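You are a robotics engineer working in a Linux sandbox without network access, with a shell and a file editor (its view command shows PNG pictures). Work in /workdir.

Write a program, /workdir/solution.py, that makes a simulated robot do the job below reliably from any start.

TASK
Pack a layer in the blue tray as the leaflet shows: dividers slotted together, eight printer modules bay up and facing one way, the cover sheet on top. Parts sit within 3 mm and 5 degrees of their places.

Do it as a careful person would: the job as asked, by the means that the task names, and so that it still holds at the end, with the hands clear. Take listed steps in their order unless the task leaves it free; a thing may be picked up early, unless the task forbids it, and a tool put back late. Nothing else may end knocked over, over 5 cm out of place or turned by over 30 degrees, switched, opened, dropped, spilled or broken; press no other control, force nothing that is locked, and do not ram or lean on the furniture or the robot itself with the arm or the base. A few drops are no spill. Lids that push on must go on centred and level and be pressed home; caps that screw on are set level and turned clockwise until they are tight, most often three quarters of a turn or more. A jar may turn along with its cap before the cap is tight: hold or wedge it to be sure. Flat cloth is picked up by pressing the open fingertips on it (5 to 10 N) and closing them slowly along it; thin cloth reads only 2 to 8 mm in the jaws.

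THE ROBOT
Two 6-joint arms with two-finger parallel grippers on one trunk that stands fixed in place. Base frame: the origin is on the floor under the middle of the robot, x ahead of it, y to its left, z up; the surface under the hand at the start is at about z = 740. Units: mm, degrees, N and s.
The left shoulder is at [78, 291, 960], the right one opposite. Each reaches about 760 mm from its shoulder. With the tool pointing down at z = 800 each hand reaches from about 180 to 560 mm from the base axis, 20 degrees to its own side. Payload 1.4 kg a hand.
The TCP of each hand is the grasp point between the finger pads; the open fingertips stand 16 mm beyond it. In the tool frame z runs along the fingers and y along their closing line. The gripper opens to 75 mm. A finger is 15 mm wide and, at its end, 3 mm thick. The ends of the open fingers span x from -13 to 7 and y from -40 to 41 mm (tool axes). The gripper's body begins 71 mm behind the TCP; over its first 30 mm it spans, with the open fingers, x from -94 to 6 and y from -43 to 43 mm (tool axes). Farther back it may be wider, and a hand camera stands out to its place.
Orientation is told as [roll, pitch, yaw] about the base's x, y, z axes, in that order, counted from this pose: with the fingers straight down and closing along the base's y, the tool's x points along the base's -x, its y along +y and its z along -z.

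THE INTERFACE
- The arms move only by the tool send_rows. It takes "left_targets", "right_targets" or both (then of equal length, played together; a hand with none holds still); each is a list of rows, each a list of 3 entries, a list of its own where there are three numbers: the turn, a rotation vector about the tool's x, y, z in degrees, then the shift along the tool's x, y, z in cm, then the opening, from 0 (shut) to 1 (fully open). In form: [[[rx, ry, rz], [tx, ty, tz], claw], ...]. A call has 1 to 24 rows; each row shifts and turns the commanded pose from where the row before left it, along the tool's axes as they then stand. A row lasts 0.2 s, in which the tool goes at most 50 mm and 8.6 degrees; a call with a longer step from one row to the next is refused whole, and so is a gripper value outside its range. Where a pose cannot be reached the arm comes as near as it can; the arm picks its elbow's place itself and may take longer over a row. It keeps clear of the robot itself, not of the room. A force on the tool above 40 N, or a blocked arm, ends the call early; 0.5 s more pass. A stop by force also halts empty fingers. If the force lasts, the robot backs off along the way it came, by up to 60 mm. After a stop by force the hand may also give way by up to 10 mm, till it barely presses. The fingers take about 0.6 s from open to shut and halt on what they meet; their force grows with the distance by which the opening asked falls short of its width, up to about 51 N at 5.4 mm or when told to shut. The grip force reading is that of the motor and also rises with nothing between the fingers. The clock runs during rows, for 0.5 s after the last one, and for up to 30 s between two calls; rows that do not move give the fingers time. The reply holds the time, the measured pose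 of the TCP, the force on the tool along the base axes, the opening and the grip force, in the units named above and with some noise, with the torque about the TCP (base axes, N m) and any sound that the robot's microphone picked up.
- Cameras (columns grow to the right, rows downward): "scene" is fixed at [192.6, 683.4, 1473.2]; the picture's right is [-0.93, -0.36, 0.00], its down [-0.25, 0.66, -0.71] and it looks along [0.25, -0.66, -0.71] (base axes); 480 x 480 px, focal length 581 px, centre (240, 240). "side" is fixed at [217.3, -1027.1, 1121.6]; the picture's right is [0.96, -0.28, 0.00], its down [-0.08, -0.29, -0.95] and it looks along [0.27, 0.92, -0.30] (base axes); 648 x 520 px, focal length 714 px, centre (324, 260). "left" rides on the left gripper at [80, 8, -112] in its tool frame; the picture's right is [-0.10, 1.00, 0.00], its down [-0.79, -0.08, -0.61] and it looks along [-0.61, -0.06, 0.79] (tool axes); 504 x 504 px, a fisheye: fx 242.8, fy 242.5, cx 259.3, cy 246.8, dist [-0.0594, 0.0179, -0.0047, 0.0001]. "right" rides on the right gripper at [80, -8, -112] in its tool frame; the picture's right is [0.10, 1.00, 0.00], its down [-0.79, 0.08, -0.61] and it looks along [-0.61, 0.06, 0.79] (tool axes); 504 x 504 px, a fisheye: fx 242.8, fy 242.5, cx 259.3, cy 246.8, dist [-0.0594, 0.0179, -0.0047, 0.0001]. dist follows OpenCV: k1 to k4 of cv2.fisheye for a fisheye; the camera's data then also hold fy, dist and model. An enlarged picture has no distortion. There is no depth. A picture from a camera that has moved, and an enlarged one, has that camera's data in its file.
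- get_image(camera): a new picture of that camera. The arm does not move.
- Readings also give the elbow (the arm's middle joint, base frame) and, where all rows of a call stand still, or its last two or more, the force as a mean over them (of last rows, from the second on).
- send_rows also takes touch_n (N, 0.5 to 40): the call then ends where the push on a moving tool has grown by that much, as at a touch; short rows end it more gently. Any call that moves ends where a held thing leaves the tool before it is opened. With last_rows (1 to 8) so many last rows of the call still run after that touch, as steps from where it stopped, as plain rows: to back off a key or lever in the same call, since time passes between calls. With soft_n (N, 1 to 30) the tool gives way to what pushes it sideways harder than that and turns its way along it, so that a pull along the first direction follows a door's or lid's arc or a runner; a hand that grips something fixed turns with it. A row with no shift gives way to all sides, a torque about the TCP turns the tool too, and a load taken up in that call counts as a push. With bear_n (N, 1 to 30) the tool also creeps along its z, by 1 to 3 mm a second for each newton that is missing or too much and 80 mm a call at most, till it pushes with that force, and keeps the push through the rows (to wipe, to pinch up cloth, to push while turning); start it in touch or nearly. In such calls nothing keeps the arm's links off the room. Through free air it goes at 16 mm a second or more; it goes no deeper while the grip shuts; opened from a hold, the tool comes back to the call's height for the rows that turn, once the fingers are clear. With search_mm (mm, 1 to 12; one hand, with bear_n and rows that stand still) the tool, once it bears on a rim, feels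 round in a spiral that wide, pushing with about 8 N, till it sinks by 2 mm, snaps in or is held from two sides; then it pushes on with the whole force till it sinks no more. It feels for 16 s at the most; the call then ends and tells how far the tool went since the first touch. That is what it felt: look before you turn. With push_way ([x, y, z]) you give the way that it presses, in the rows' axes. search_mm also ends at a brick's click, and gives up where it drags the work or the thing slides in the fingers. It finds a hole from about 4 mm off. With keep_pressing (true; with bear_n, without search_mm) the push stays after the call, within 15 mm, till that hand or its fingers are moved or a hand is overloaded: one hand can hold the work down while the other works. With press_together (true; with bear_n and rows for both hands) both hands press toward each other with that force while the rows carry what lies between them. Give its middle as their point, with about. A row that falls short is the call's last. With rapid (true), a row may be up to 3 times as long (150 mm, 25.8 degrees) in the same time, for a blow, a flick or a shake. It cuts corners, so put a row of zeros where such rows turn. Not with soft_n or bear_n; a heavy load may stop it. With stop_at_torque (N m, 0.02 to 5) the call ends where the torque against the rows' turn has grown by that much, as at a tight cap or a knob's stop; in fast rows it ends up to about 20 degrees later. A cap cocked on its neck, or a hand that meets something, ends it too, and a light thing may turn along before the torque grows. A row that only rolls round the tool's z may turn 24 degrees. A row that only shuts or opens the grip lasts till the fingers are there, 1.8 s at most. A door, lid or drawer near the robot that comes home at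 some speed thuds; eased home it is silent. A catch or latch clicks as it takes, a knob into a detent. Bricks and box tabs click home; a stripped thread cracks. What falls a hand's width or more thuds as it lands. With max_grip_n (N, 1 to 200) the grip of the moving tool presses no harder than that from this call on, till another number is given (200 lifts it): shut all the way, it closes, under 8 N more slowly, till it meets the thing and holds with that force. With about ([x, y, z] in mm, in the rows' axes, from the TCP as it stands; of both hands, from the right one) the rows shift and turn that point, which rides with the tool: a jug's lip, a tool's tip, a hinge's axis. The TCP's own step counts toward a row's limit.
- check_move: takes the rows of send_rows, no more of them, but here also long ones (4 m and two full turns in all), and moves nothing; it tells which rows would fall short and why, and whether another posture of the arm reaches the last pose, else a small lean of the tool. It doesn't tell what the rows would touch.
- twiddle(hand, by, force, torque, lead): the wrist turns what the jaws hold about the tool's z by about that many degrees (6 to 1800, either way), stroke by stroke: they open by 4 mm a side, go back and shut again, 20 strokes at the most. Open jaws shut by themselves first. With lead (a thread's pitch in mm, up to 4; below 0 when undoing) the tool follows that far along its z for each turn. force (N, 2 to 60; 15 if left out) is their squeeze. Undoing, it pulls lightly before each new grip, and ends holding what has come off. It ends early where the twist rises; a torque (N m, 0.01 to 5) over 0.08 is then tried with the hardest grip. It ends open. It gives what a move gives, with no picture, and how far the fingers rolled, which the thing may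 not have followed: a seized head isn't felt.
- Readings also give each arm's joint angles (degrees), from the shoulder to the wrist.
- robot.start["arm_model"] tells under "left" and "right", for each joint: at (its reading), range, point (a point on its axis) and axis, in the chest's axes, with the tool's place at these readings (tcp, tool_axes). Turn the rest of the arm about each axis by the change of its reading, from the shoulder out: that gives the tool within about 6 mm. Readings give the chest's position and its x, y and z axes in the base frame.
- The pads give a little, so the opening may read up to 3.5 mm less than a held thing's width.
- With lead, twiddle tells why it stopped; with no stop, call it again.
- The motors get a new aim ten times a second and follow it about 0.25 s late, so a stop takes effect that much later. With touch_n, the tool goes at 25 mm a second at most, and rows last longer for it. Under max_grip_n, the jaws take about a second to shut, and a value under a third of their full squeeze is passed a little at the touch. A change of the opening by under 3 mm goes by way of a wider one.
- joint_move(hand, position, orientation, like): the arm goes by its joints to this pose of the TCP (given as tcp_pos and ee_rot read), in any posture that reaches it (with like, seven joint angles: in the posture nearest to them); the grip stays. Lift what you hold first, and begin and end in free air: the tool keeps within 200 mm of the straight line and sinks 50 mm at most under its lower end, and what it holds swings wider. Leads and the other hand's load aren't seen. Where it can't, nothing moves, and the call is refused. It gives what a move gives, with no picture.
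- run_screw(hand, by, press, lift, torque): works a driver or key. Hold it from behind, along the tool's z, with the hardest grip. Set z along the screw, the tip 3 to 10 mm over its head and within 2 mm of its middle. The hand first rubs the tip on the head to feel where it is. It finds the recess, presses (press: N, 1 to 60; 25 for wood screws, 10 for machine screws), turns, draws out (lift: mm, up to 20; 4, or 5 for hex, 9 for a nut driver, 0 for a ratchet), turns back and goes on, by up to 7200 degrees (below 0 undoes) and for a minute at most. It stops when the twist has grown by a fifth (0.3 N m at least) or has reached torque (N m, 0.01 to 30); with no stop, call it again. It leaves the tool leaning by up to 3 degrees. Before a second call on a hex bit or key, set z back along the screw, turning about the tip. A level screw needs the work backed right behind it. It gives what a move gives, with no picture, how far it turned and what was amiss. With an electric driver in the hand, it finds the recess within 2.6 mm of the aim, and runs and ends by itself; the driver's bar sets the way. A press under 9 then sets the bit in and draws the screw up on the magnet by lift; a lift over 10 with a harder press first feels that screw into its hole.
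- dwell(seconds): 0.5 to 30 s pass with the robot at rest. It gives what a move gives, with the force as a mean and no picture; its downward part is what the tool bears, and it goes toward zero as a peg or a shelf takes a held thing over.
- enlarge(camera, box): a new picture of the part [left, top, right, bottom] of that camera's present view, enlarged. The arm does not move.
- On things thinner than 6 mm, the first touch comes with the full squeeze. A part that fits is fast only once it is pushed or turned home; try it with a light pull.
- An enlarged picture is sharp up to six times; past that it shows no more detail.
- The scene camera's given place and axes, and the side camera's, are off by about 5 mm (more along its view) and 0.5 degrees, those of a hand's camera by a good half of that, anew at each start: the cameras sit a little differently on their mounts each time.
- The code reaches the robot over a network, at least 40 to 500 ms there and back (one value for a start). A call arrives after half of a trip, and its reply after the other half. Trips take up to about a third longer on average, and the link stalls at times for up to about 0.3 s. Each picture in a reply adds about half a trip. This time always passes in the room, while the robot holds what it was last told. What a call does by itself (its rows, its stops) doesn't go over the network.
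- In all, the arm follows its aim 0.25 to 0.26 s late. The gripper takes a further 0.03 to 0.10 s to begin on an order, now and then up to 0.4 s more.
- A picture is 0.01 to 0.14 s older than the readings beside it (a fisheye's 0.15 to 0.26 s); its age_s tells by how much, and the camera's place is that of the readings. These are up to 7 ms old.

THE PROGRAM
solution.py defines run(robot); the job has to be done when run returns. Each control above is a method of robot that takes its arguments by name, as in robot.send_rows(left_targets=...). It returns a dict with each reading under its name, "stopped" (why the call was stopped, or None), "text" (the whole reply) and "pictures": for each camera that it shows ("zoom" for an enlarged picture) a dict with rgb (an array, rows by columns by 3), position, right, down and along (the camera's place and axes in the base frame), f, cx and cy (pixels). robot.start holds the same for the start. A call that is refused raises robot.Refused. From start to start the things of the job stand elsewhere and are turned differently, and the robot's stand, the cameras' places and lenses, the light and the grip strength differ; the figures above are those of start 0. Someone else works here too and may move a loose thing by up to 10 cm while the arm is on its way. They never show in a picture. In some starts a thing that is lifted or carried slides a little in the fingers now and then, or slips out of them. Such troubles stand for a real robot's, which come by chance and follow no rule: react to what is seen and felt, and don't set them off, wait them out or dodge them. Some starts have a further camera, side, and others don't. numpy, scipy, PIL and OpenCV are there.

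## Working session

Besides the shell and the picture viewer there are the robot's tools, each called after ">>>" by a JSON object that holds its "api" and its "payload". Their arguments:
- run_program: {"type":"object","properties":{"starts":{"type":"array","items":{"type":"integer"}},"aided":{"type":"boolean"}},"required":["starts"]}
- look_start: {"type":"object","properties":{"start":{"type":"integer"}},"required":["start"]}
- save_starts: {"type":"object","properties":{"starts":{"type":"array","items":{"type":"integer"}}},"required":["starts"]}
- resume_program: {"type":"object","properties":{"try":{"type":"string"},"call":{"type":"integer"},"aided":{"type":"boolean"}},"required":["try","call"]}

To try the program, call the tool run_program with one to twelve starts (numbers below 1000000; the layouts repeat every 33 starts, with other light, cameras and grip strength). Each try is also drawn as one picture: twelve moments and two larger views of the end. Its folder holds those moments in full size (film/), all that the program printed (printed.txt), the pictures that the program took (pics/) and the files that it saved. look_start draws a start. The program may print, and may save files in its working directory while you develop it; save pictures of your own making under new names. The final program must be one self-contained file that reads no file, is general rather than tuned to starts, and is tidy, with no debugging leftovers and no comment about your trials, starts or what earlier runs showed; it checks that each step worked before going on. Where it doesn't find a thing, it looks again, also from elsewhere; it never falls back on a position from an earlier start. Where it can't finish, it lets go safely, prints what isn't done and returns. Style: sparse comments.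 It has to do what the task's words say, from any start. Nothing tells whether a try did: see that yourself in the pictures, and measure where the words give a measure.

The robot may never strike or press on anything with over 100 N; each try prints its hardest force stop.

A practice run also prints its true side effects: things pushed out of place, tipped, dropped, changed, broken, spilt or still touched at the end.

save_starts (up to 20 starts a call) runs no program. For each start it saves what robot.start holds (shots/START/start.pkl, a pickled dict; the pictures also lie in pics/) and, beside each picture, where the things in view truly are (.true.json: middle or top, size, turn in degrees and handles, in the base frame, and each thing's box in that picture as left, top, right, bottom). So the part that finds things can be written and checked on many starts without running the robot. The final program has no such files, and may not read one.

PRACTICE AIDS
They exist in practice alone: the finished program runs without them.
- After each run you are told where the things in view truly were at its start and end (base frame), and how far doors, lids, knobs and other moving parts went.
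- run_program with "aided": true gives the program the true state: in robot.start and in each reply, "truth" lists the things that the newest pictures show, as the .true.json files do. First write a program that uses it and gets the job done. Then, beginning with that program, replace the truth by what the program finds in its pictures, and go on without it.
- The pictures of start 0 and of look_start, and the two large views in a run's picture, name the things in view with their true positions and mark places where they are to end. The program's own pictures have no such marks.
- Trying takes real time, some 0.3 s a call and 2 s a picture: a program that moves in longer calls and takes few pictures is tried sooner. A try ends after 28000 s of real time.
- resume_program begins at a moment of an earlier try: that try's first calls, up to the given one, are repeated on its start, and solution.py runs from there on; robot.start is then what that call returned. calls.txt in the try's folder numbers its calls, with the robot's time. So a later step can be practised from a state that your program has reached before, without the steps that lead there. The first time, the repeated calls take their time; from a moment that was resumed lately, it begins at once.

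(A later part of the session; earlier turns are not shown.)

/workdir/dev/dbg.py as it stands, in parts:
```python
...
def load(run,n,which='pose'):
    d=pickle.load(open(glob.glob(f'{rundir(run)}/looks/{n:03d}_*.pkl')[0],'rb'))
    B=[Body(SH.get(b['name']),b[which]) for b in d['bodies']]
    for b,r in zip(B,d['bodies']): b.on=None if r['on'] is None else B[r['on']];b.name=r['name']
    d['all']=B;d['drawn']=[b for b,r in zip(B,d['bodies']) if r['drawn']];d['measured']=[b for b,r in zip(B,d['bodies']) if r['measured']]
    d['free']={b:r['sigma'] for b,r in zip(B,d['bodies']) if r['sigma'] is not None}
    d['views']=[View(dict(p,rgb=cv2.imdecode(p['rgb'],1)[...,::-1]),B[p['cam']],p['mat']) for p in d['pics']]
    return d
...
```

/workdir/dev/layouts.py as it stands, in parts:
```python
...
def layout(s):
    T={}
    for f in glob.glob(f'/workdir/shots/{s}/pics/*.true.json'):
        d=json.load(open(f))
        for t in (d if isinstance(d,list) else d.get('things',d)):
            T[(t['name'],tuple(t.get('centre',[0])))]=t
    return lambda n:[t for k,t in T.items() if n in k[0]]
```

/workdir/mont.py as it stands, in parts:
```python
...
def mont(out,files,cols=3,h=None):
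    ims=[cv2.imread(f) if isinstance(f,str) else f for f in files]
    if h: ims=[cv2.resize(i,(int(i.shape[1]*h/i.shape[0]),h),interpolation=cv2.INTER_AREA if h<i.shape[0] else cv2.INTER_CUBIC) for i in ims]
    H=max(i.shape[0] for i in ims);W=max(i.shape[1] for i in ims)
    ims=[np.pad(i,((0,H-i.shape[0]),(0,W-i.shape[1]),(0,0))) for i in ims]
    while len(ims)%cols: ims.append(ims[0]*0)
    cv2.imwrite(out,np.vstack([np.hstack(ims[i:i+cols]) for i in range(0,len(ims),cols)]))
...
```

View /workdir/m.png

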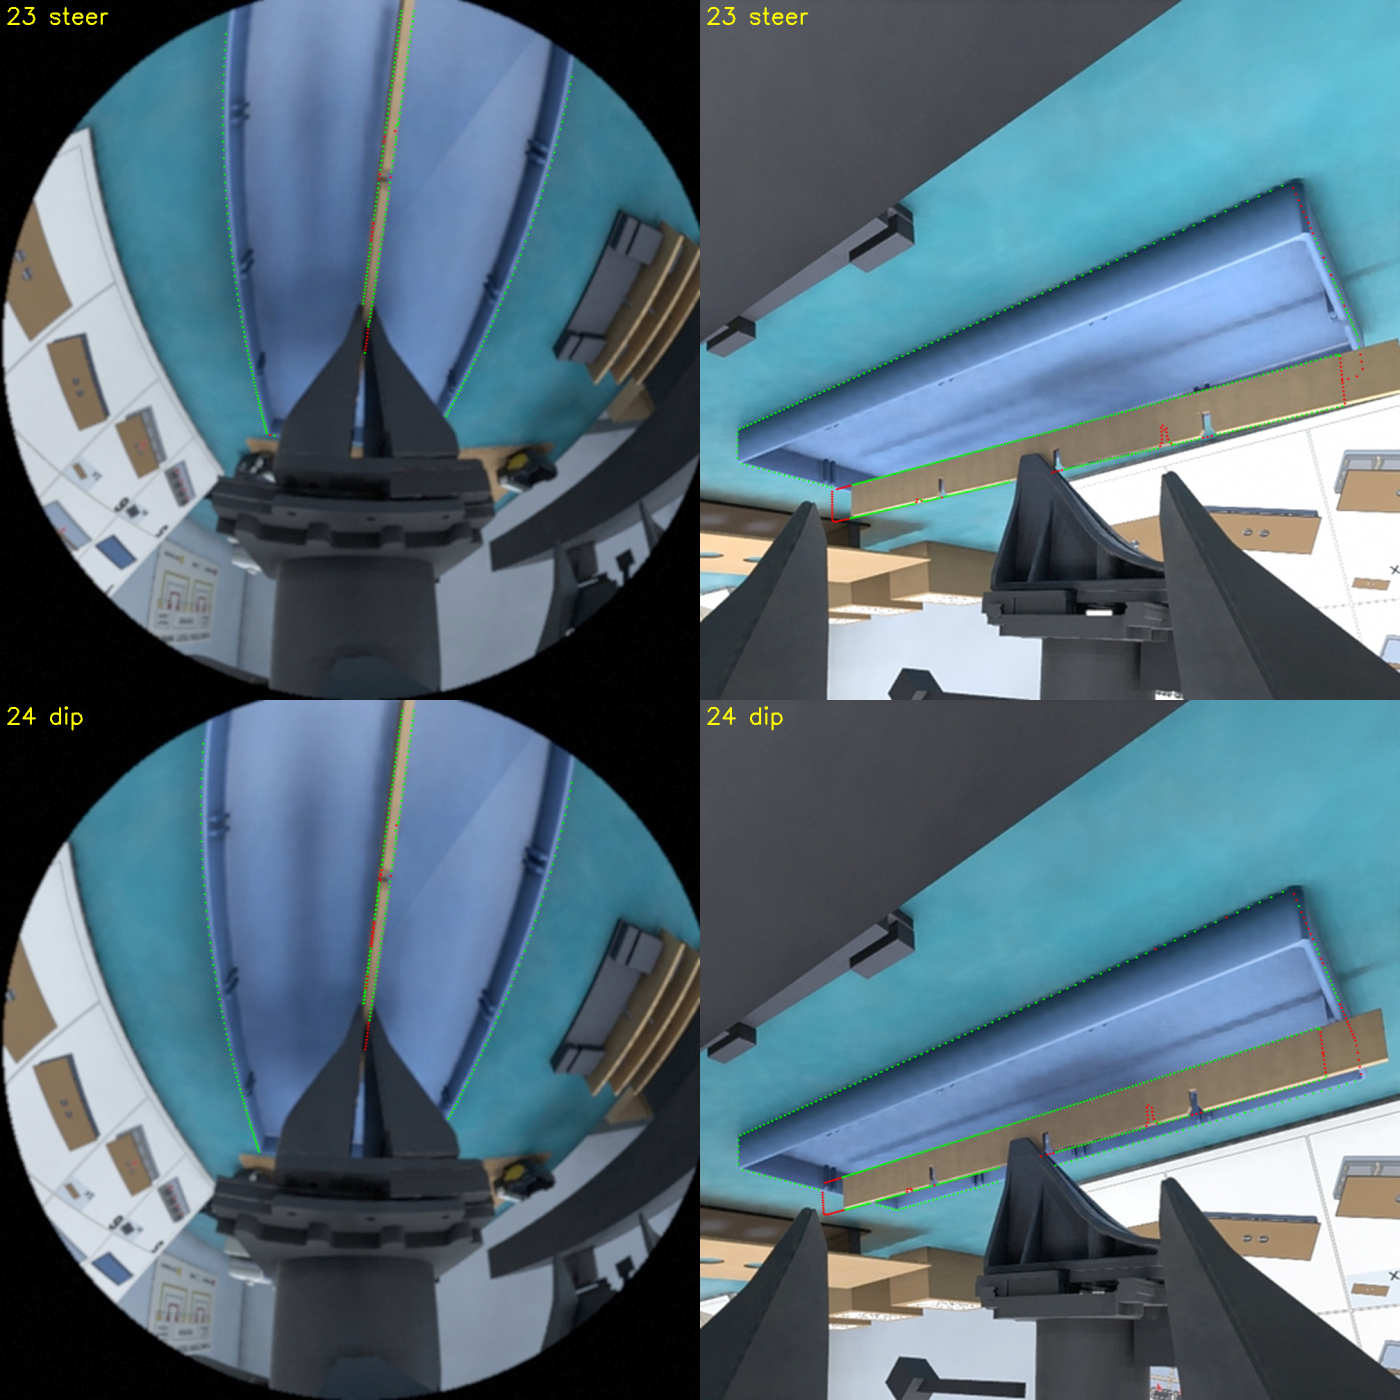

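```bash
cd /workdir && sed -n 36,58p runs/018_start21/log.txt; python dev/dbg.py 18_21 16 17 18 19 h=700 cols=2
```

```text
 [ 0.23  1.45 -1.13  3.35  2.83  1.92  0.   -0.04  0.05  0.4  -0.03  0.    0.08  0.   -0.    0.03  0.09  0.04  0.92  0.48 -0.17  0.21 -0.28 -0.14] [409.68 -74.38 740.  ] -92.95
[40 81] vs truth [ -7.32   2.62 -11.  ] yaw 0.0 tilt 0
[43 92] look 16 rack 
      RACK [0.08 0.   0.04]/52 moved [-3.6   1.97  0.    0.    0.   -0.19] sd [0.72 0.5  0.   0.   0.   0.17] 
      LONG [0.27 0.58 0.63]/348 moved [ 0.34  0.73 -0.    0.    0.    0.01] sd [0.77 0.51 0.   0.   0.   0.18] 
      SHORT [0.42 0.85 0.85]/166 moved [ 0.13  0.44 -0.    0.   -0.    0.02] sd [0.79 0.51 0.   0.   0.   0.21] 
      SHORT [0.51 0.87 0.07]/203 moved [-0.04 -0.51  0.   -0.    0.    0.05] sd [0.88 0.51 0.   0.   0.   0.2 ] 
      SHORT [0.37 0.86 0.3 ]/166 moved [-0.46 -0.69  0.    0.    0.   -0.01] sd [0.85 0.51 0.   0.   0.   0.21]
[43 92] merit 1.03 vs truth [ -8.54 -11.35   0.  ] yaw 0.3 tilt 0
[43 92] divider plan (23.4, 0, 5, 0, 180, 180)
[46 100] look 17 strip 
      LONG [0.07 0.99 0.47]/347 moved [-2.22  1.5  -0.    0.   -0.   -0.13] sd [2.5  1.49 0.   0.   0.   0.3 ] 
      PALM [0. 0. 0.]/0 moved [-0.21 -0.14 -0.12  0.32  0.16 -0.02] sd [1.45 1.44 1.89 0.27 0.39 0.29]
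[49 103] look 18 strip 
      LONG [0.04 0.98 0.43]/332 moved [-0.5  -0.19 -0.    0.   -0.    0.06] sd [1.58 1.21 0.   0.   0.   0.28] 
      PALM [0. 0. 0.]/0 moved [-0.29  0.11 -0.15  0.31  0.21 -0.  ] sd [1.33 1.2  1.82 0.26 0.39 0.28]
[51 106] gripped 2.3 [ 0.49  0.57 -0.05 -0.11  0.16 -0.07]
[56 116] look 19 over 
      TRAY [0.08 1.   1.  ]/138 moved [-0.53 -1.92  0.   -0.    0.    0.24] sd [3.26 1.58 0.   0.   0.   0.31] 
      PALM [0. 0. 0.]/0 moved [ 0.03 -0.04  0.38  0.01  0.17  0.  ] sd [1.48 1.48 0.25 0.4  0.14 0.3 ] 
      LONG [0.05 0.8  0.29]/140 moved [-0.    0.12 -0.    0.32 -0.   -0.07] sd [0.1  0.11 0.1  0.23 0.1  0.08]
[57 116] look 20 watcher 
      TRAY [0.93 0.99 0.97]/156 moved [ 0.  0.  0. -0.  0.  0.] sd [0. 0. 0. 0. 0. 0.] 
```

View /workdir/m.png

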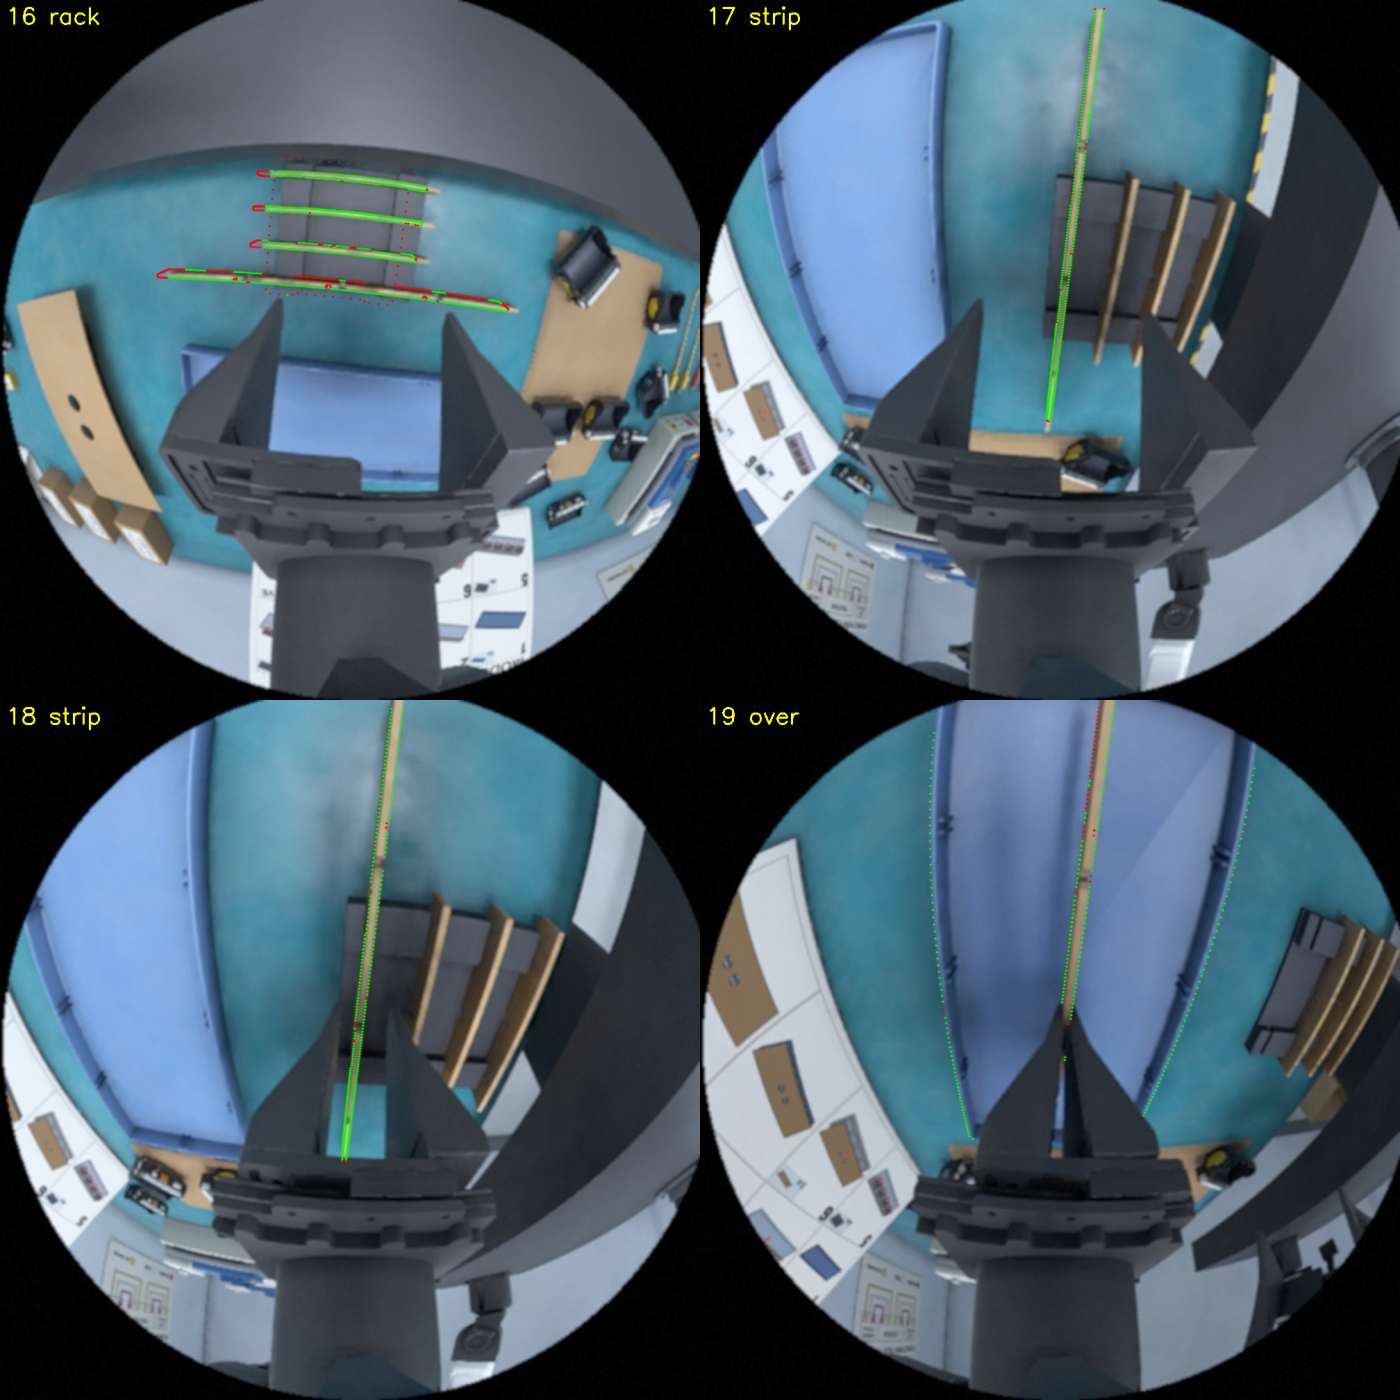

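```bash
cd /workdir && sed -n 42,110p runs/018_start8/log.txt | cut -c1-220; python dev/dbg.py 18_8 22 23 25 26 h=700 cols=2 view=1
```

```text
      SHORT [0.9  0.77 0.8 ]/166 moved [ 0.11  0.24  0.    0.   -0.   -0.02] sd [0.62 0.49 0.   0.   0.   0.2 ] 
      SHORT [1.   1.   0.19]/193 moved [ 0.05 -0.31  0.   -0.   -0.   -0.01] sd [0.67 0.49 0.   0.   0.   0.19]
[43 89] merit 0.86 vs truth [3.69 0.83 0.  ] yaw 0.9 tilt 0
[43 89] divider plan (23.4, 0, 5, 0, 180, 180)
[46 98] look 17 strip 
      LONG [0.26 1.   0.85]/374 moved [ 1.38  0.28  0.    0.   -0.   -0.2 ] sd [2.67 1.48 0.   0.   0.   0.3 ] 
      PALM [0. 0. 0.]/0 moved [ 0.14 -0.02  0.37  0.52  0.27 -0.03] sd [1.45 1.44 1.65 0.27 0.37 0.29]
[49 102] look 18 strip 
      LONG [0.02 0.99 0.36]/346 moved [ 0.02 -0.05 -0.    0.   -0.   -0.03] sd [1.75 1.21 0.   0.   0.   0.28] 
      PALM [0. 0. 0.]/0 moved [-0.02  0.02 -0.68  0.59  0.2  -0.04] sd [1.39 1.2  1.81 0.27 0.39 0.28]
[51 106] gripped 2.2 [-0.68 -0.02  1.18 -0.23 -0.02 -0.23]
[56 116] look 19 over 
      TRAY [0. 1. 1.]/135 moved [-0.19  0.74  0.   -0.    0.   -0.07] sd [9.98 1.57 0.   0.   0.   0.31] 
      PALM [0. 0. 0.]/0 moved [ 0.14  0.03  2.68  0.02  0.18 -0.  ] sd [1.5  1.48 0.26 0.4  0.14 0.3 ] 
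      LONG [0.02 0.97 0.32]/143 moved [-0.    0.05 -0.    0.25 -0.   -0.06] sd [0.1  0.1  0.1  0.2  0.1  0.07]
[57 116] look 20 watcher 
      TRAY [0.38 0.97 0.83]/167 moved [ 0. -0. -0.  0.  0.  0.] sd [0. 0. 0. 0. 0. 0.] 
      PALM [0. 0. 0.]/0 moved [ 2.24  6.35 -3.6   0.72 -0.09  0.08] sd [1.   1.85 3.03 0.3  0.33 0.32]
[59 116] look 21 over 
      TRAY [0.17 0.97 0.81]/303 moved [ 0.89 -0.04  0.   -0.    0.    0.04] sd [1.88 1.36 0.   0.   0.   0.28] 
      PALM [0. 0. 0.]/0 moved [-0.56  0.23  0.11  0.16  0.06 -0.01] sd [1.37 1.32 0.24 0.36 0.14 0.28] 
      PALM [0. 0. 0.]/0 moved [-1.83 -0.13  6.91  0.05 -0.21  0.16] sd [1.1  2.11 1.86 0.25 0.15 0.22] 
      LONG [0.93 0.95 1.  ]/477 moved [ 1.25 -0.1   0.6   0.36  0.01 -0.05] sd [1.66 0.1  0.28 0.26 0.15 0.07]
[59 116]    ends over [ 2.92 -1.64 15.85  2.92 -1.72 15.2 ] [4.6, 0.5, 0.1]
[59 116]    steer [ 0.5  -8.6  -8.07 -0.02 -6.36  0.07]
[60 120]       nudge [-1.19  1.06 -0.39  0.    2.23  1.19] did [-1.17  1.01 -0.78  0.41  2.52  1.21] miss [ 0.5  -8.6  -8.07 -0.02 -6.36  0.07] -> [-1.07  0.59 -0.8  -0.44  0.7  -0.54]
[61 122]       nudge [ 0.    0.28  0.    0.   -0.23  0.  ] did [ 0.04  0.24  0.07 -0.47 -0.38  0.06] miss [-1.17  0.47 -0.79 -0.44  0.7  -0.44] -> [-0.61  2.92  0.11 -0.4   0.13 -0.73]
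[62 123]       nudge [ 0.    0.    0.    0.3   0.   -0.14] did [-0.06  0.06  0.06  0.42  0.12 -0.28] miss [-0.61  2.93  0.11 -0.4   0.13 -0.74] -> [ 0.07 -0.82  0.38 -0.58 -0.1   0.38]
[64 123] look 22 steer 
      TRAY [0.17 0.95 0.82]/289 moved [ 0.76 -0.5  -0.   -0.    0.    0.05] sd [1.87 1.36 0.   0.   0.   0.28] 
      PALM [0. 0. 0.]/0 moved [-0.24 -0.24 -0.75  0.14  0.03  0.02] sd [1.36 1.32 0.26 0.37 0.14 0.28] 
      PALM [0. 0. 0.]/0 moved [-0.26 -1.56 -1.68 -0.14  0.12 -0.22] sd [1.14 2.12 1.94 0.25 0.18 0.23] 
      LONG [0.95 0.97 1.  ]/475 moved [-0.4   0.04 -0.4   0.02 -0.1  -0.01] sd [1.61 0.1  0.26 0.26 0.16 0.07]
[64 123]    ends steer [ 1.86 -1.05  2.56  1.66 -2.3  13.77] [-5.5, -0.7, 1.6]
[64 123]    steer [-0.59 -0.38  0.28 -0.53  0.13  0.91]
[67 128] look 23 dip 
      TRAY [0.13 0.94 0.8 ]/285 moved [ 0.9   0.56  0.   -0.    0.   -0.17] sd [1.92 1.36 0.   0.   0.   0.28] 
      PALM [0. 0. 0.]/0 moved [-0.28  0.27  0.22  0.14  0.16 -0.05] sd [1.37 1.32 0.24 0.37 0.14 0.28] 
      PALM [0. 0. 0.]/0 moved [-0.67  1.06  2.16  0.18 -0.13  0.2 ] sd [1.15 2.13 2.01 0.25 0.19 0.23] 
      LONG [0.93 0.98 1.  ]/479 moved [-0.51  0.03  0.17  0.01  0.38 -0.08] sd [1.71 0.1  0.25 0.26 0.15 0.07]
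[67 128]    ends dip [-0.88  3.17  0.53 -0.91  1.46  4.47] [2.0, 1.4, 0.0]
[70 131] look 24 over 
      TRAY [0.18 0.97 0.81]/294 moved [ 0.61  0.15 -0.   -0.   -0.   -0.05] sd [1.86 1.36 0.   0.   0.   0.28] 
      PALM [0. 0. 0.]/0 moved [-0.19  0.05 -0.34  0.16 -0.08 -0.02] sd [1.36 1.32 0.24 0.37 0.14 0.28] 
      PALM [0. 0. 0.]/0 moved [-0.53 -0.07 -0.18  0.1   0.09  0.01] sd [1.14 2.12 2.   0.25 0.19 0.23] 
      LONG [0.95 0.99 0.98]/479 moved [-0.34 -0.04 -0.02 -0.08 -0.08  0.05] sd [1.56 0.1  0.26 0.26 0.15 0.07]
[70 131]    ends over [-0.76  2.16  6.94 -0.8   0.87 11.32] [-2.2, -1.1, -0.9]
[70 131]    steer [ 3.36 -8.14 -2.38 -0.77 -3.6   0.94]
[71 133]       nudge [-0.27  0.    0.   -0.71  1.    0.46] did [-0.37 -0.1   0.02 -0.6   1.08  0.77] miss [ 3.36 -8.14 -2.38 -0.77 -3.6   0.94] -> [ 1.71 -0.13 -0.72 -0.58 -0.42 -1.3 ]
[72 135]       nudge [ 0.    0.    0.    0.    0.32 -0.13] did [ 0.16  0.01 -0.05 -0.04  0.14 -0.07] miss [ 1.69 -0.19 -0.72 -0.58 -0.4  -1.23] -> [ 0.93  0.35 -0.48 -0.56  0.06 -1.04]
[73 136]       nudge [ 0.    0.    0.    0.    0.16 -0.15] did [-0.17  0.01 -0.1   0.02  0.32 -0.51] miss [ 0.93  0.34 -0.48 -0.56  0.05 -1.03] -> [-0.56 -0.94 -0.04 -0.58  1.09  1.22]
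[74 138]       nudge [ 0.    0.    0.    0.   -0.17  0.23] did [ 0.    0.06 -0.01  0.09 -0.2   0.4 ] miss [-0.57 -0.97 -0.05 -0.58  1.07  1.24] -> [-0.29  0.26  0.07 -0.6   0.87 -0.28]
[76 138] look 25 steer 
      TRAY [0.16 0.96 0.82]/288 moved [ 0.98 -0.21 -0.   -0.    0.    0.03] sd [1.83 1.36 0.   0.   0.   0.28] 
      PALM [0. 0. 0.]/0 moved [-0.23 -0.15  0.1   0.15  0.02  0.01] sd [1.36 1.32 0.27 0.37 0.14 0.28] 
      PALM [0. 0. 0.]/0 moved [-0.32 -1.05 -1.55 -0.09  0.15 -0.16] sd [1.13 2.1  1.91 0.25 0.18 0.23] 
      LONG [0.96 0.97 1.  ]/477 moved [-0.54 -0.   -0.06  0.01 -0.1   0.02] sd [1.53 0.1  0.26 0.26 0.16 0.07]
[76 138]    ends steer [ 2.36 -1.98  2.47  2.1  -2.19 15.58] [-4.8, -0.2, -0.7]
[76 138]    steer [-1.23  1.01  0.32 -0.54  1.15 -0.07]
[79 142] look 26 dip 
      TRAY [0.25 0.96 0.81]/288 moved [ 0.29  0.31  0.   -0.    0.   -0.13] sd [1.73 1.35 0.   0.   0.   0.28] 
      PALM [0. 0. 0.]/0 moved [-0.16  0.23 -0.04  0.17  0.1  -0.05] sd [1.35 1.32 0.25 0.36 0.13 0.28] 
      PALM [0. 0. 0.]/0 moved [-0.12  1.19  2.98  0.18 -0.23  0.28] sd [1.06 2.08 1.74 0.25 0.16 0.22] 
      LONG [0.96 1.   1.  ]/480 moved [-0.4   0.04 -0.21  0.14  0.29  0.06] sd [1.42 0.1  0.24 0.26 0.15 0.07]
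[79 142]    ends dip [-0.48 -1.14  0.49 -0.54 -0.71  6.86] [1.8, 1.7, 0.8]
[82 147] look 27 dip 
      TRAY [0.18 0.97 0.83]/285 moved [ 0.75  0.23 -0.   -0.    0.   -0.17] sd [1.82 1.35 0.   0.   0.   0.28] 
      PALM [0. 0. 0.]/0 moved [-0.2   0.1  -0.33  0.13  0.05 -0.04] sd [1.36 1.32 0.24 0.37 0.14 0.28] 
      PALM [0. 0. 0.]/0 moved [-0.43  0.49  0.1   0.15  0.04  0.09] sd [1.11 2.1  1.92 0.25 0.18 0.23] 
```

View /workdir/m.png

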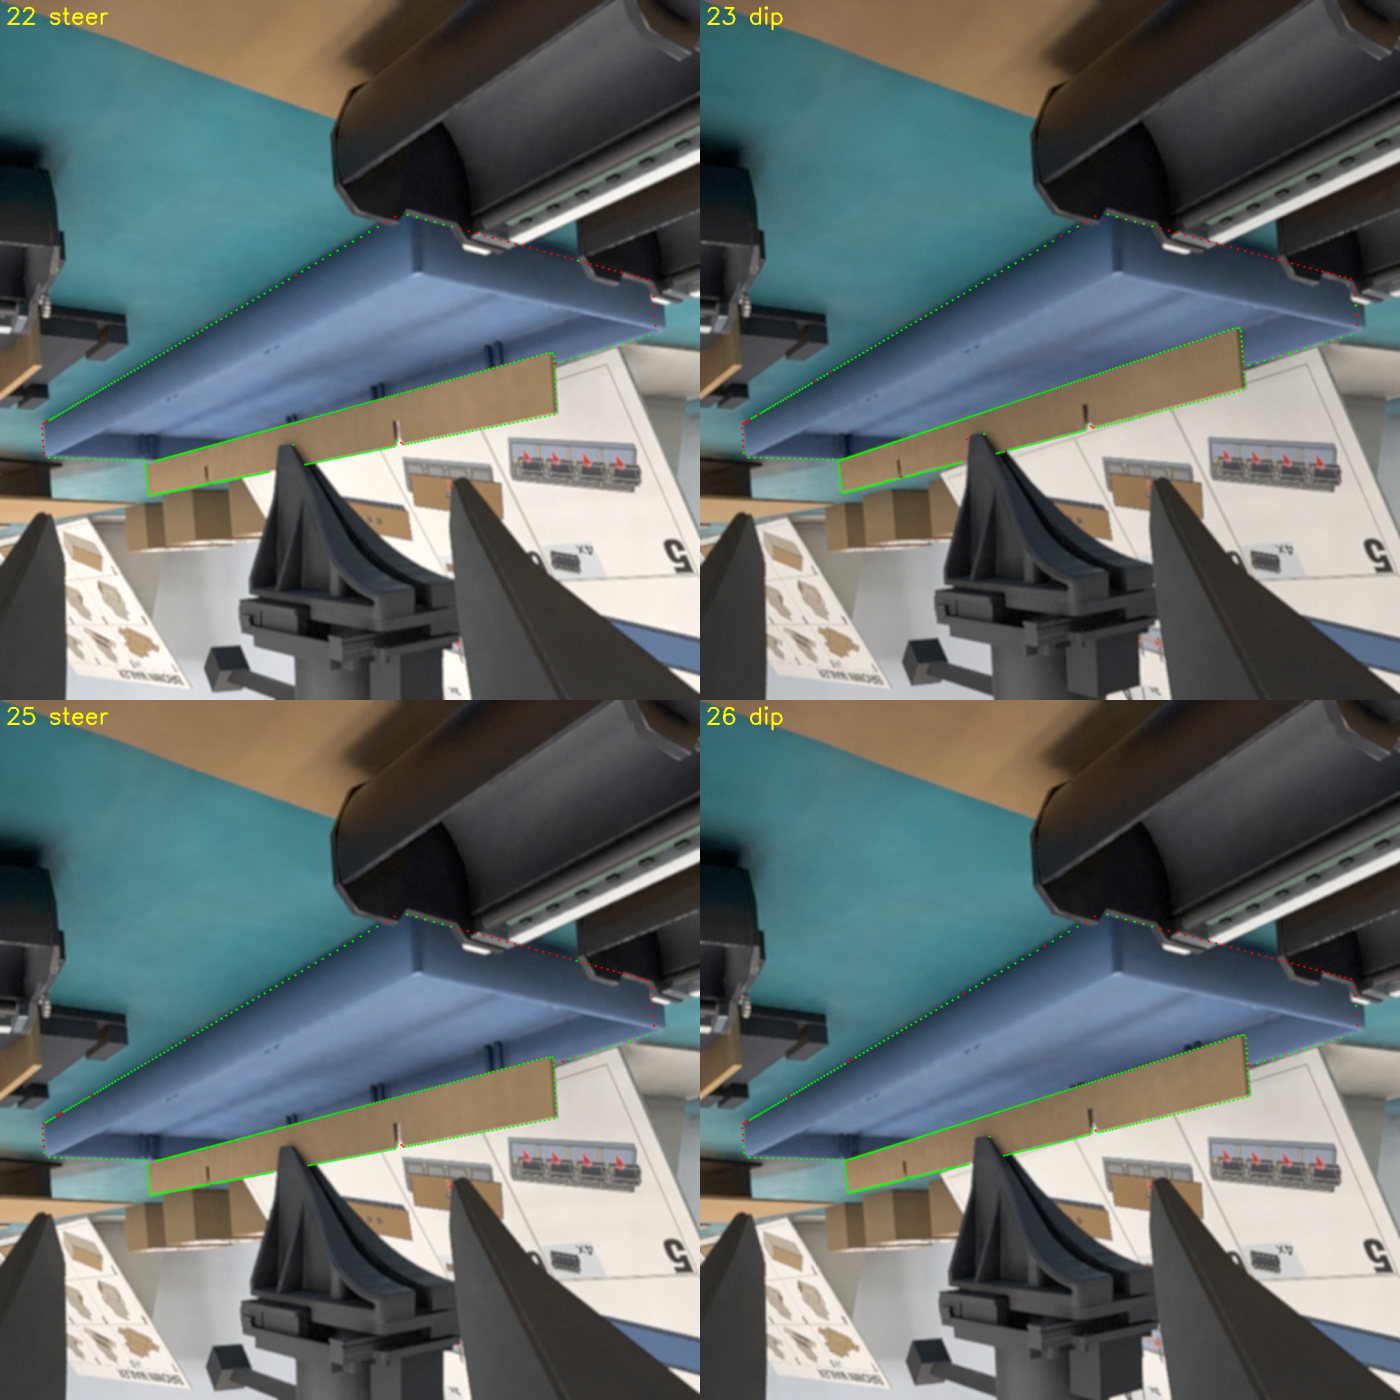

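```bash
cd /workdir && cat > dev/t.py <<'E'
import pickle,numpy as np,sys
sys.path.insert(0,'/workdir')
from mont import mont
import cv2
ims=[]
for s in range(33):
    d=pickle.load(open(f'shots/{s}/start.pkl','rb'))
    P=d['pictures']
    print(s,*[(k,np.round(P[k]['position']).astype(int).tolist(),round(P[k]['f']),P[k]['rgb'].shape[:2]) for k in P if k in('scene','side')])
    if s in (0,2,5,8,10,15,19,21,27): ims.append(P['scene']['rgb'][...,::-1].copy())
mont('m.png',ims,3,480)
E
python dev/t.py; cat dev/layouts.py mont.py
```

```text
0 ('scene', [193, 683, 1473], 581, (480, 480)) ('side', [217, -1027, 1122], 714, (520, 648))
1 ('scene', [583, 806, 1573], 540, (480, 480)) ('side', [-66, 931, 1133], 661, (520, 648))
2 ('scene', [-103, -864, 1547], 435, (480, 480)) ('side', [-263, -1719, 1569], 714, (520, 648))
3 ('scene', [124, -557, 1697], 428, (480, 480)) ('side', [0, 833, 1086], 653, (520, 648))
4 ('scene', [770, -730, 1455], 449, (480, 480)) ('side', [-342, -1497, 1561], 714, (520, 648))
5 ('scene', [631, -895, 1408], 482, (480, 480)) ('side', [178, -1312, 1369], 714, (520, 648))
6 ('scene', [-24, 640, 1964], 659, (480, 480)) ('side', [248, -1144, 1208], 615, (520, 648))
7 ('scene', [122, -546, 1715], 430, (480, 480)) ('side', [111, 908, 1122], 714, (520, 648))
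8 ('scene', [688, -701, 1663], 467, (480, 480)) ('side', [-356, -1654, 1423], 714, (520, 648))
9 ('scene', [-46, -1115, 2329], 659, (480, 480)) ('side', [-527, -1567, 1265], 714, (520, 648))
10 ('scene', [89, 500, 1729], 543, (480, 480)) ('side', [-99, -822, 1232], 519, (520, 648))
11 ('scene', [-74, 295, 1759], 578, (480, 480)) ('side', [10, -1081, 1238], 542, (520, 648))
12 ('scene', [347, 571, 1683], 566, (480, 480)) ('side', [-37, -935, 1169], 561, (520, 648))
13 ('scene', [771, -524, 1675], 453, (480, 480)) ('side', [-11, -892, 1116], 568, (520, 648))
14 ('scene', [137, -793, 1411], 490, (480, 480)) ('side', [469, 866, 1249], 646, (520, 648))
15 ('scene', [347, -990, 1450], 473, (480, 480)) ('side', [-219, -1678, 1436], 714, (520, 648))
16 ('scene', [649, 647, 1607], 563, (480, 480)) ('side', [-160, -1038, 1192], 531, (520, 648))
17 ('scene', [116, 420, 1810], 588, (480, 480)) ('side', [156, -1111, 1244], 558, (520, 648))
18 ('scene', [-218, 776, 2311], 659, (480, 480)) ('side', [114, -983, 1168], 616, (520, 648))
19 ('scene', [78, -912, 1535], 424, (480, 480)) ('side', [138, 662, 1178], 627, (520, 648))
20 ('scene', [53, -1179, 1638], 615, (480, 480)) ('side', [-322, -2042, 1778], 714, (520, 648))
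21 ('scene', [631, -885, 1434], 483, (480, 480)) ('side', [-23, -1004, 1142], 531, (520, 648))
22 ('scene', [627, 517, 1602], 471, (480, 480)) ('side', [-107, -998, 1216], 595, (520, 648))
23 ('scene', [685, -571, 1684], 450, (480, 480)) ('side', [-257, -1627, 1406], 714, (520, 648))
24 ('scene', [175, -824, 1554], 494, (480, 480)) ('side', [52, -1363, 1180], 714, (520, 648))
25 ('scene', [-364, -1173, 1590], 614, (480, 480)) ('side', [609, 808, 1225], 714, (520, 648))
26 ('scene', [766, 743, 1386], 503, (480, 480)) ('side', [144, 907, 1131], 558, (520, 648))
27 ('scene', [-97, 368, 1663], 625, (480, 480)) ('side', [27, -1423, 1411], 714, (520, 648))
28 ('scene', [96, 583, 1992], 659, (480, 480)) ('side', [319, 793, 1243], 595, (520, 648))
29 ('scene', [545, 609, 1616], 461, (480, 480)) ('side', [131, -1025, 1086], 630, (520, 648))
30 ('scene', [840, -762, 1427], 481, (480, 480)) ('side', [214, 842, 1207], 605, (520, 648))
31 ('scene', [117, -1492, 2049], 659, (480, 480)) ('side', [-312, -1282, 1396], 714, (520, 648))
32 ('scene', [722, -776, 1435], 486, (480, 480)) ('side', [238, -967, 1095], 714, (520, 648))
import json,glob
def layout(s):
    T={}
    for f in glob.glob(f'/workdir/shots/{s}/pics/*.true.json'):
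        d=json.load(open(f))
        for t in (d if isinstance(d,list) else d.get('things',d)):
            T[(t['name'],tuple(t.get('centre',[0])))]=t
    return lambda n:[t for k,t in T.items() if n in k[0]]
import sys,cv2,numpy as np
def mont(out,files,cols=3,h=None):
    ims=[cv2.imread(f) if isinstance(f,str) else f for f in files]
    if h: ims=[cv2.resize(i,(int(i.shape[1]*h/i.shape[0]),h),interpolation=cv2.INTER_AREA if h<i.shape[0] else cv2.INTER_CUBIC) for i in ims]
    H=max(i.shape[0] for i in ims);W=max(i.shape[1] for i in ims)
    ims=[np.pad(i,((0,H-i.shape[0]),(0,W-i.shape[1]),(0,0))) for i in ims]
    while len(ims)%cols: ims.append(ims[0]*0)
    cv2.imwrite(out,np.vstack([np.hstack(ims[i:i+cols]) for i in range(0,len(ims),cols)]))
if __name__=='__main__':
    mont(sys.argv[1],sys.argv[4:],int(sys.argv[2]),int(sys.argv[3]))
```

View /workdir/m.png

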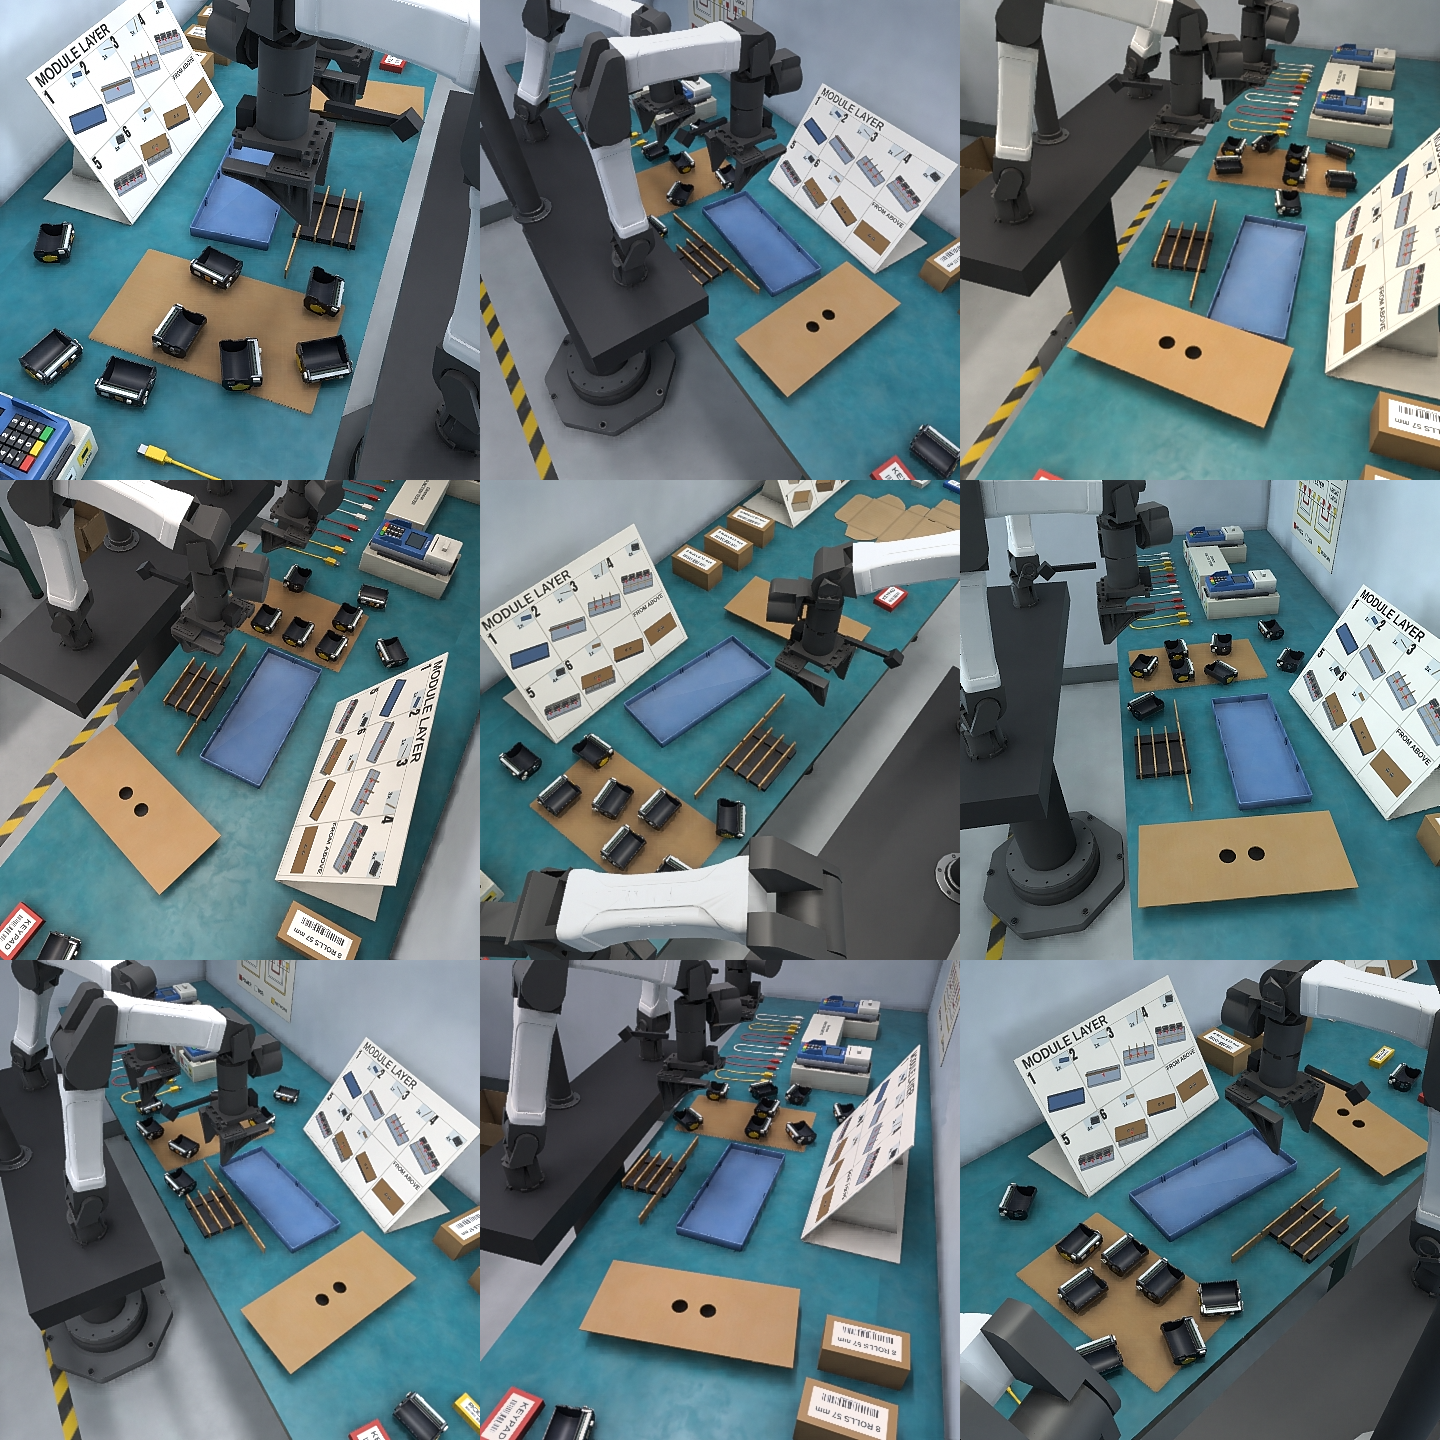

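```bash
cd /workdir && cat > dev/t.py <<'E'
import sys;sys.path.insert(0,'/workdir/dev')
from layouts import layout
from kin import *
np.set_printoptions(precision=0,suppress=True,linewidth=200)
L=layout(8)
for t in L(''): print({k:v for k,v in t.items() if k!='box'})
E
python dev/t.py | cut -c1-260; cat dev/x1.py | head -60; ls dev_old
```

```text
{'name': 'blue layer tray', 'centre': [474.0, -207.0, 751.0], 'size': [331.0, 143.0, 22.0], 'yaw': -88.0, 'tilt': 0, 'foot_top_z': [740.0, 762.0]}
{'name': 'long divider', 'centre': [356.0, -228.0, 756.0], 'size': [324.0, 3.0, 22.0], 'yaw': -88.0, 'tilt': 0, 'foot_top_z': [745.0, 767.0]}
{'name': 'short divider', 'centre': [326.0, -229.0, 756.0], 'size': [136.0, 3.0, 22.0], 'yaw': -88.0, 'tilt': 0, 'foot_top_z': [745.0, 767.0]}
{'name': 'short divider', 'centre': [296.0, -231.0, 756.0], 'size': [136.0, 3.0, 22.0], 'yaw': -88.0, 'tilt': 0, 'foot_top_z': [745.0, 767.0]}
{'name': 'short divider', 'centre': [266.0, -232.0, 756.0], 'size': [136.0, 3.0, 22.0], 'yaw': -88.0, 'tilt': 0, 'foot_top_z': [745.0, 767.0]}
{'name': 'finished printer module', 'centre': [556.0, 236.0, 756.0], 'size': [71.0, 60.0, 32.0], 'yaw': -169.0, 'tilt': 0, 'foot_top_z': [740.0, 772.0]}
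{'name': 'finished printer module', 'centre': [263.0, -98.0, 756.0], 'size': [71.0, 60.0, 32.0], 'yaw': -168.0, 'tilt': 0, 'foot_top_z': [740.0, 772.0]}
{'name': 'finished printer module', 'centre': [357.0, 197.0, 758.0], 'size': [71.0, 60.0, 32.0], 'yaw': 95.0, 'tilt': 3, 'foot_top_z': [739.0, 776.0]}
{'name': 'finished printer module', 'centre': [355.0, 30.0, 759.0], 'size': [71.0, 60.0, 32.0], 'yaw': -88.0, 'tilt': 0, 'foot_top_z': [743.0, 775.0]}
{'name': 'finished printer module', 'centre': [661.0, 89.0, 756.0], 'size': [71.0, 60.0, 32.0], 'yaw': 133.0, 'tilt': 0, 'foot_top_z': [740.0, 772.0]}
{'name': 'finished printer module', 'centre': [443.0, 32.0, 759.0], 'size': [71.0, 60.0, 32.0], 'yaw': -90.0, 'tilt': 0, 'foot_top_z': [743.0, 775.0]}
{'name': 'finished printer module', 'centre': [529.0, 135.0, 759.0], 'size': [71.0, 60.0, 32.0], 'yaw': -89.0, 'tilt': 0, 'foot_top_z': [743.0, 775.0]}
{'name': 'finished printer module', 'centre': [531.0, 33.0, 759.0], 'size': [71.0, 60.0, 32.0], 'yaw': -93.0, 'tilt': 0, 'foot_top_z': [743.0, 775.0]}
{'name': 'cover sheet', 'centre': [353.0, -526.0, 776.0], 'size': [340.0, 152.0, 3.0], 'yaw': -16.0, 'tilt': 0, 'foot_top_z': [775.0, 778.0]}
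{'name': 'divider rack', 'centre': [311.0, -230.0, 746.0], 'size': [120.0, 112.0, 13.0], 'yaw': -88.0, 'tilt': 0, 'foot_top_z': [740.0, 753.0]}
{'name': 'feed card', 'centre': [397.0, 82.0, 741.0], 'size': [200.0, 350.0, 3.0], 'yaw': -89.0, 'tilt': 0, 'foot_top_z': [740.0, 743.0]}
from eyes import *  # dev
def run(robot):
    robot=Spy(robot);S=Scene(robot);truth=robot.start['truth']
    for a in S.arms: a.sync()
    S.calibrate_arms()
    t=[t for t in truth if 'layer tray' in t['name']][0]
    print('tray',S.tray.pose[:2,3]-t['centre'][:2],(yaw_of(S.tray.pose)-t['yaw']+90)%180-90)
    a=S.left
    ms=[t for t in truth if 'printer module' in t['name'] and t['centre'][1]>-200]
    a.swing(a.joints(pointing([370,180,960],-10,25)))
    v=a.picture()
    for m,T in S.search(a,v,MODULE,772,(480,130),350,9):
        t=min(ms,key=lambda t:np.hypot(*(T[:2,3]-t['centre'][:2])))
        note('found',m,T[:2,3]-t['centre'][:2],wrap(yaw_of(T)-t['yaw']),t['tilt'])
    for t in ms: S.things.append(Body(MODULE,frame(t['centre'],rz(t['yaw'])@rx(-t['tilt']))))
    ok=[(t,b) for t,b in zip(ms,S.things[1:]) if t['tilt']==0 and 300<np.hypot(t['centre'][0]-60,t['centre'][1]-300)<470]
    t,b=max(ok,key=lambda tb:min(np.hypot(*np.subtract(o['centre'],tb[0]['centre'])[:2]) for o in ms if o is not tb[0]))
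    note('module',t)
    T0=b.pose.copy()
    tests=[('ends',0,-2,4,90,75),('ears',0,-19,10.5,90,75),('sides',0,-2,4,0,75),('sidesdeep',0,-2,-5,0,75),('sidesend',20,-2,4,0,75),('bay',0,-10,-8,0,0),('plate+',31,-8,2,90,26),('plate-',-31,-8,2,90,26),('lip',0,-28,2,0,26),('head',0,16,4,0,40)]
    for name,x,y,z,yaw,op in tests:
      try:
        opts=[pointing([x,y,z+16],yaw+f) for f in(0,180)]
        G=max(opts,key=lambda G:margin(a.joints(b.pose@G)))
        a.jaws(op)
        a.swing(a.joints(lifted(b.pose@G,70)))
        if name=='ends':
            for w in (75,50,25,0,75):
                a.jaws(w);a.send([a.aim]*2);v=a.picture(apply(a.pose,box((-6,6),(-44,44),(-25,16))));keep('fw',[v],width=a.width,side=a.side,mount=a.mount)
        for h in (45,22):
            a.line(lifted(b.pose@G,h))
            S.study(a,[a.picture(apply(b.pose,MODULE.vertices),15)],{b:(6,6,2,2,2,5)},NEAR,tag=name)
            if name=='ends': note('vs truth',untwist(inv(T0)@b.pose),'drift',untwist(inv(a.tool(a.q,a.play))@a.pose))
        a.line(b.pose@G,step=6,free=False)
        e=untwist(inv(b.pose@G)@a.pose);f0=a.reply['left_force']
        if name!='bay':
            a.jaws(0);a.send([a.aim]*2)
        w=a.width;P=a.pose
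        S.study(a,[a.picture(apply(b.pose,MODULE.vertices),15)],{b:(3,3,3,5,5,5)},NEAR,tag=name+'_in')
        print(name,'err',e,'width',w,'force',f0,a.reply['left_grasp_force'])
        if name!='bay':
            b.pose=inv(a.pose)@b.pose;b.rides=True;a.held=b;B0=b.pose.copy()
            a.line(lifted(P,30),step=8)
            S.study(a,[a.picture(apply(a.pose@b.pose,MODULE.vertices),15)],{b:(3,3,3,8,8,5)},NEAR,FIXED,tag=name+'_up')
            print('    lifted',a.width,round(b.score,2),untwist(inv(B0)@b.pose),'vs plan',untwist(G@b.pose))
            a.line(P,step=6,free=False);a.jaws(op);b.pose=a.pose@B0;b.rides=False;a.held=None
        a.line(lifted(a.pose,70))
      except Trouble as e:
        print(name,e);a.jaws(op);a.line(lifted(a.pose,60));a.sync()
arm.py
ba_mod.py
base0.py
base1.py
dbg.py
eyes.py
find.py
fstat.py
k0.py
kin.py
kinerr.pkl
kinerr.py
kinfit.py
layouts.py
log.py
mock.py
modposes.pkl
mv.py
refine.py
shapes.py
strips.py
t.py
vis.py
x1.py
x2.py
x3.py
```

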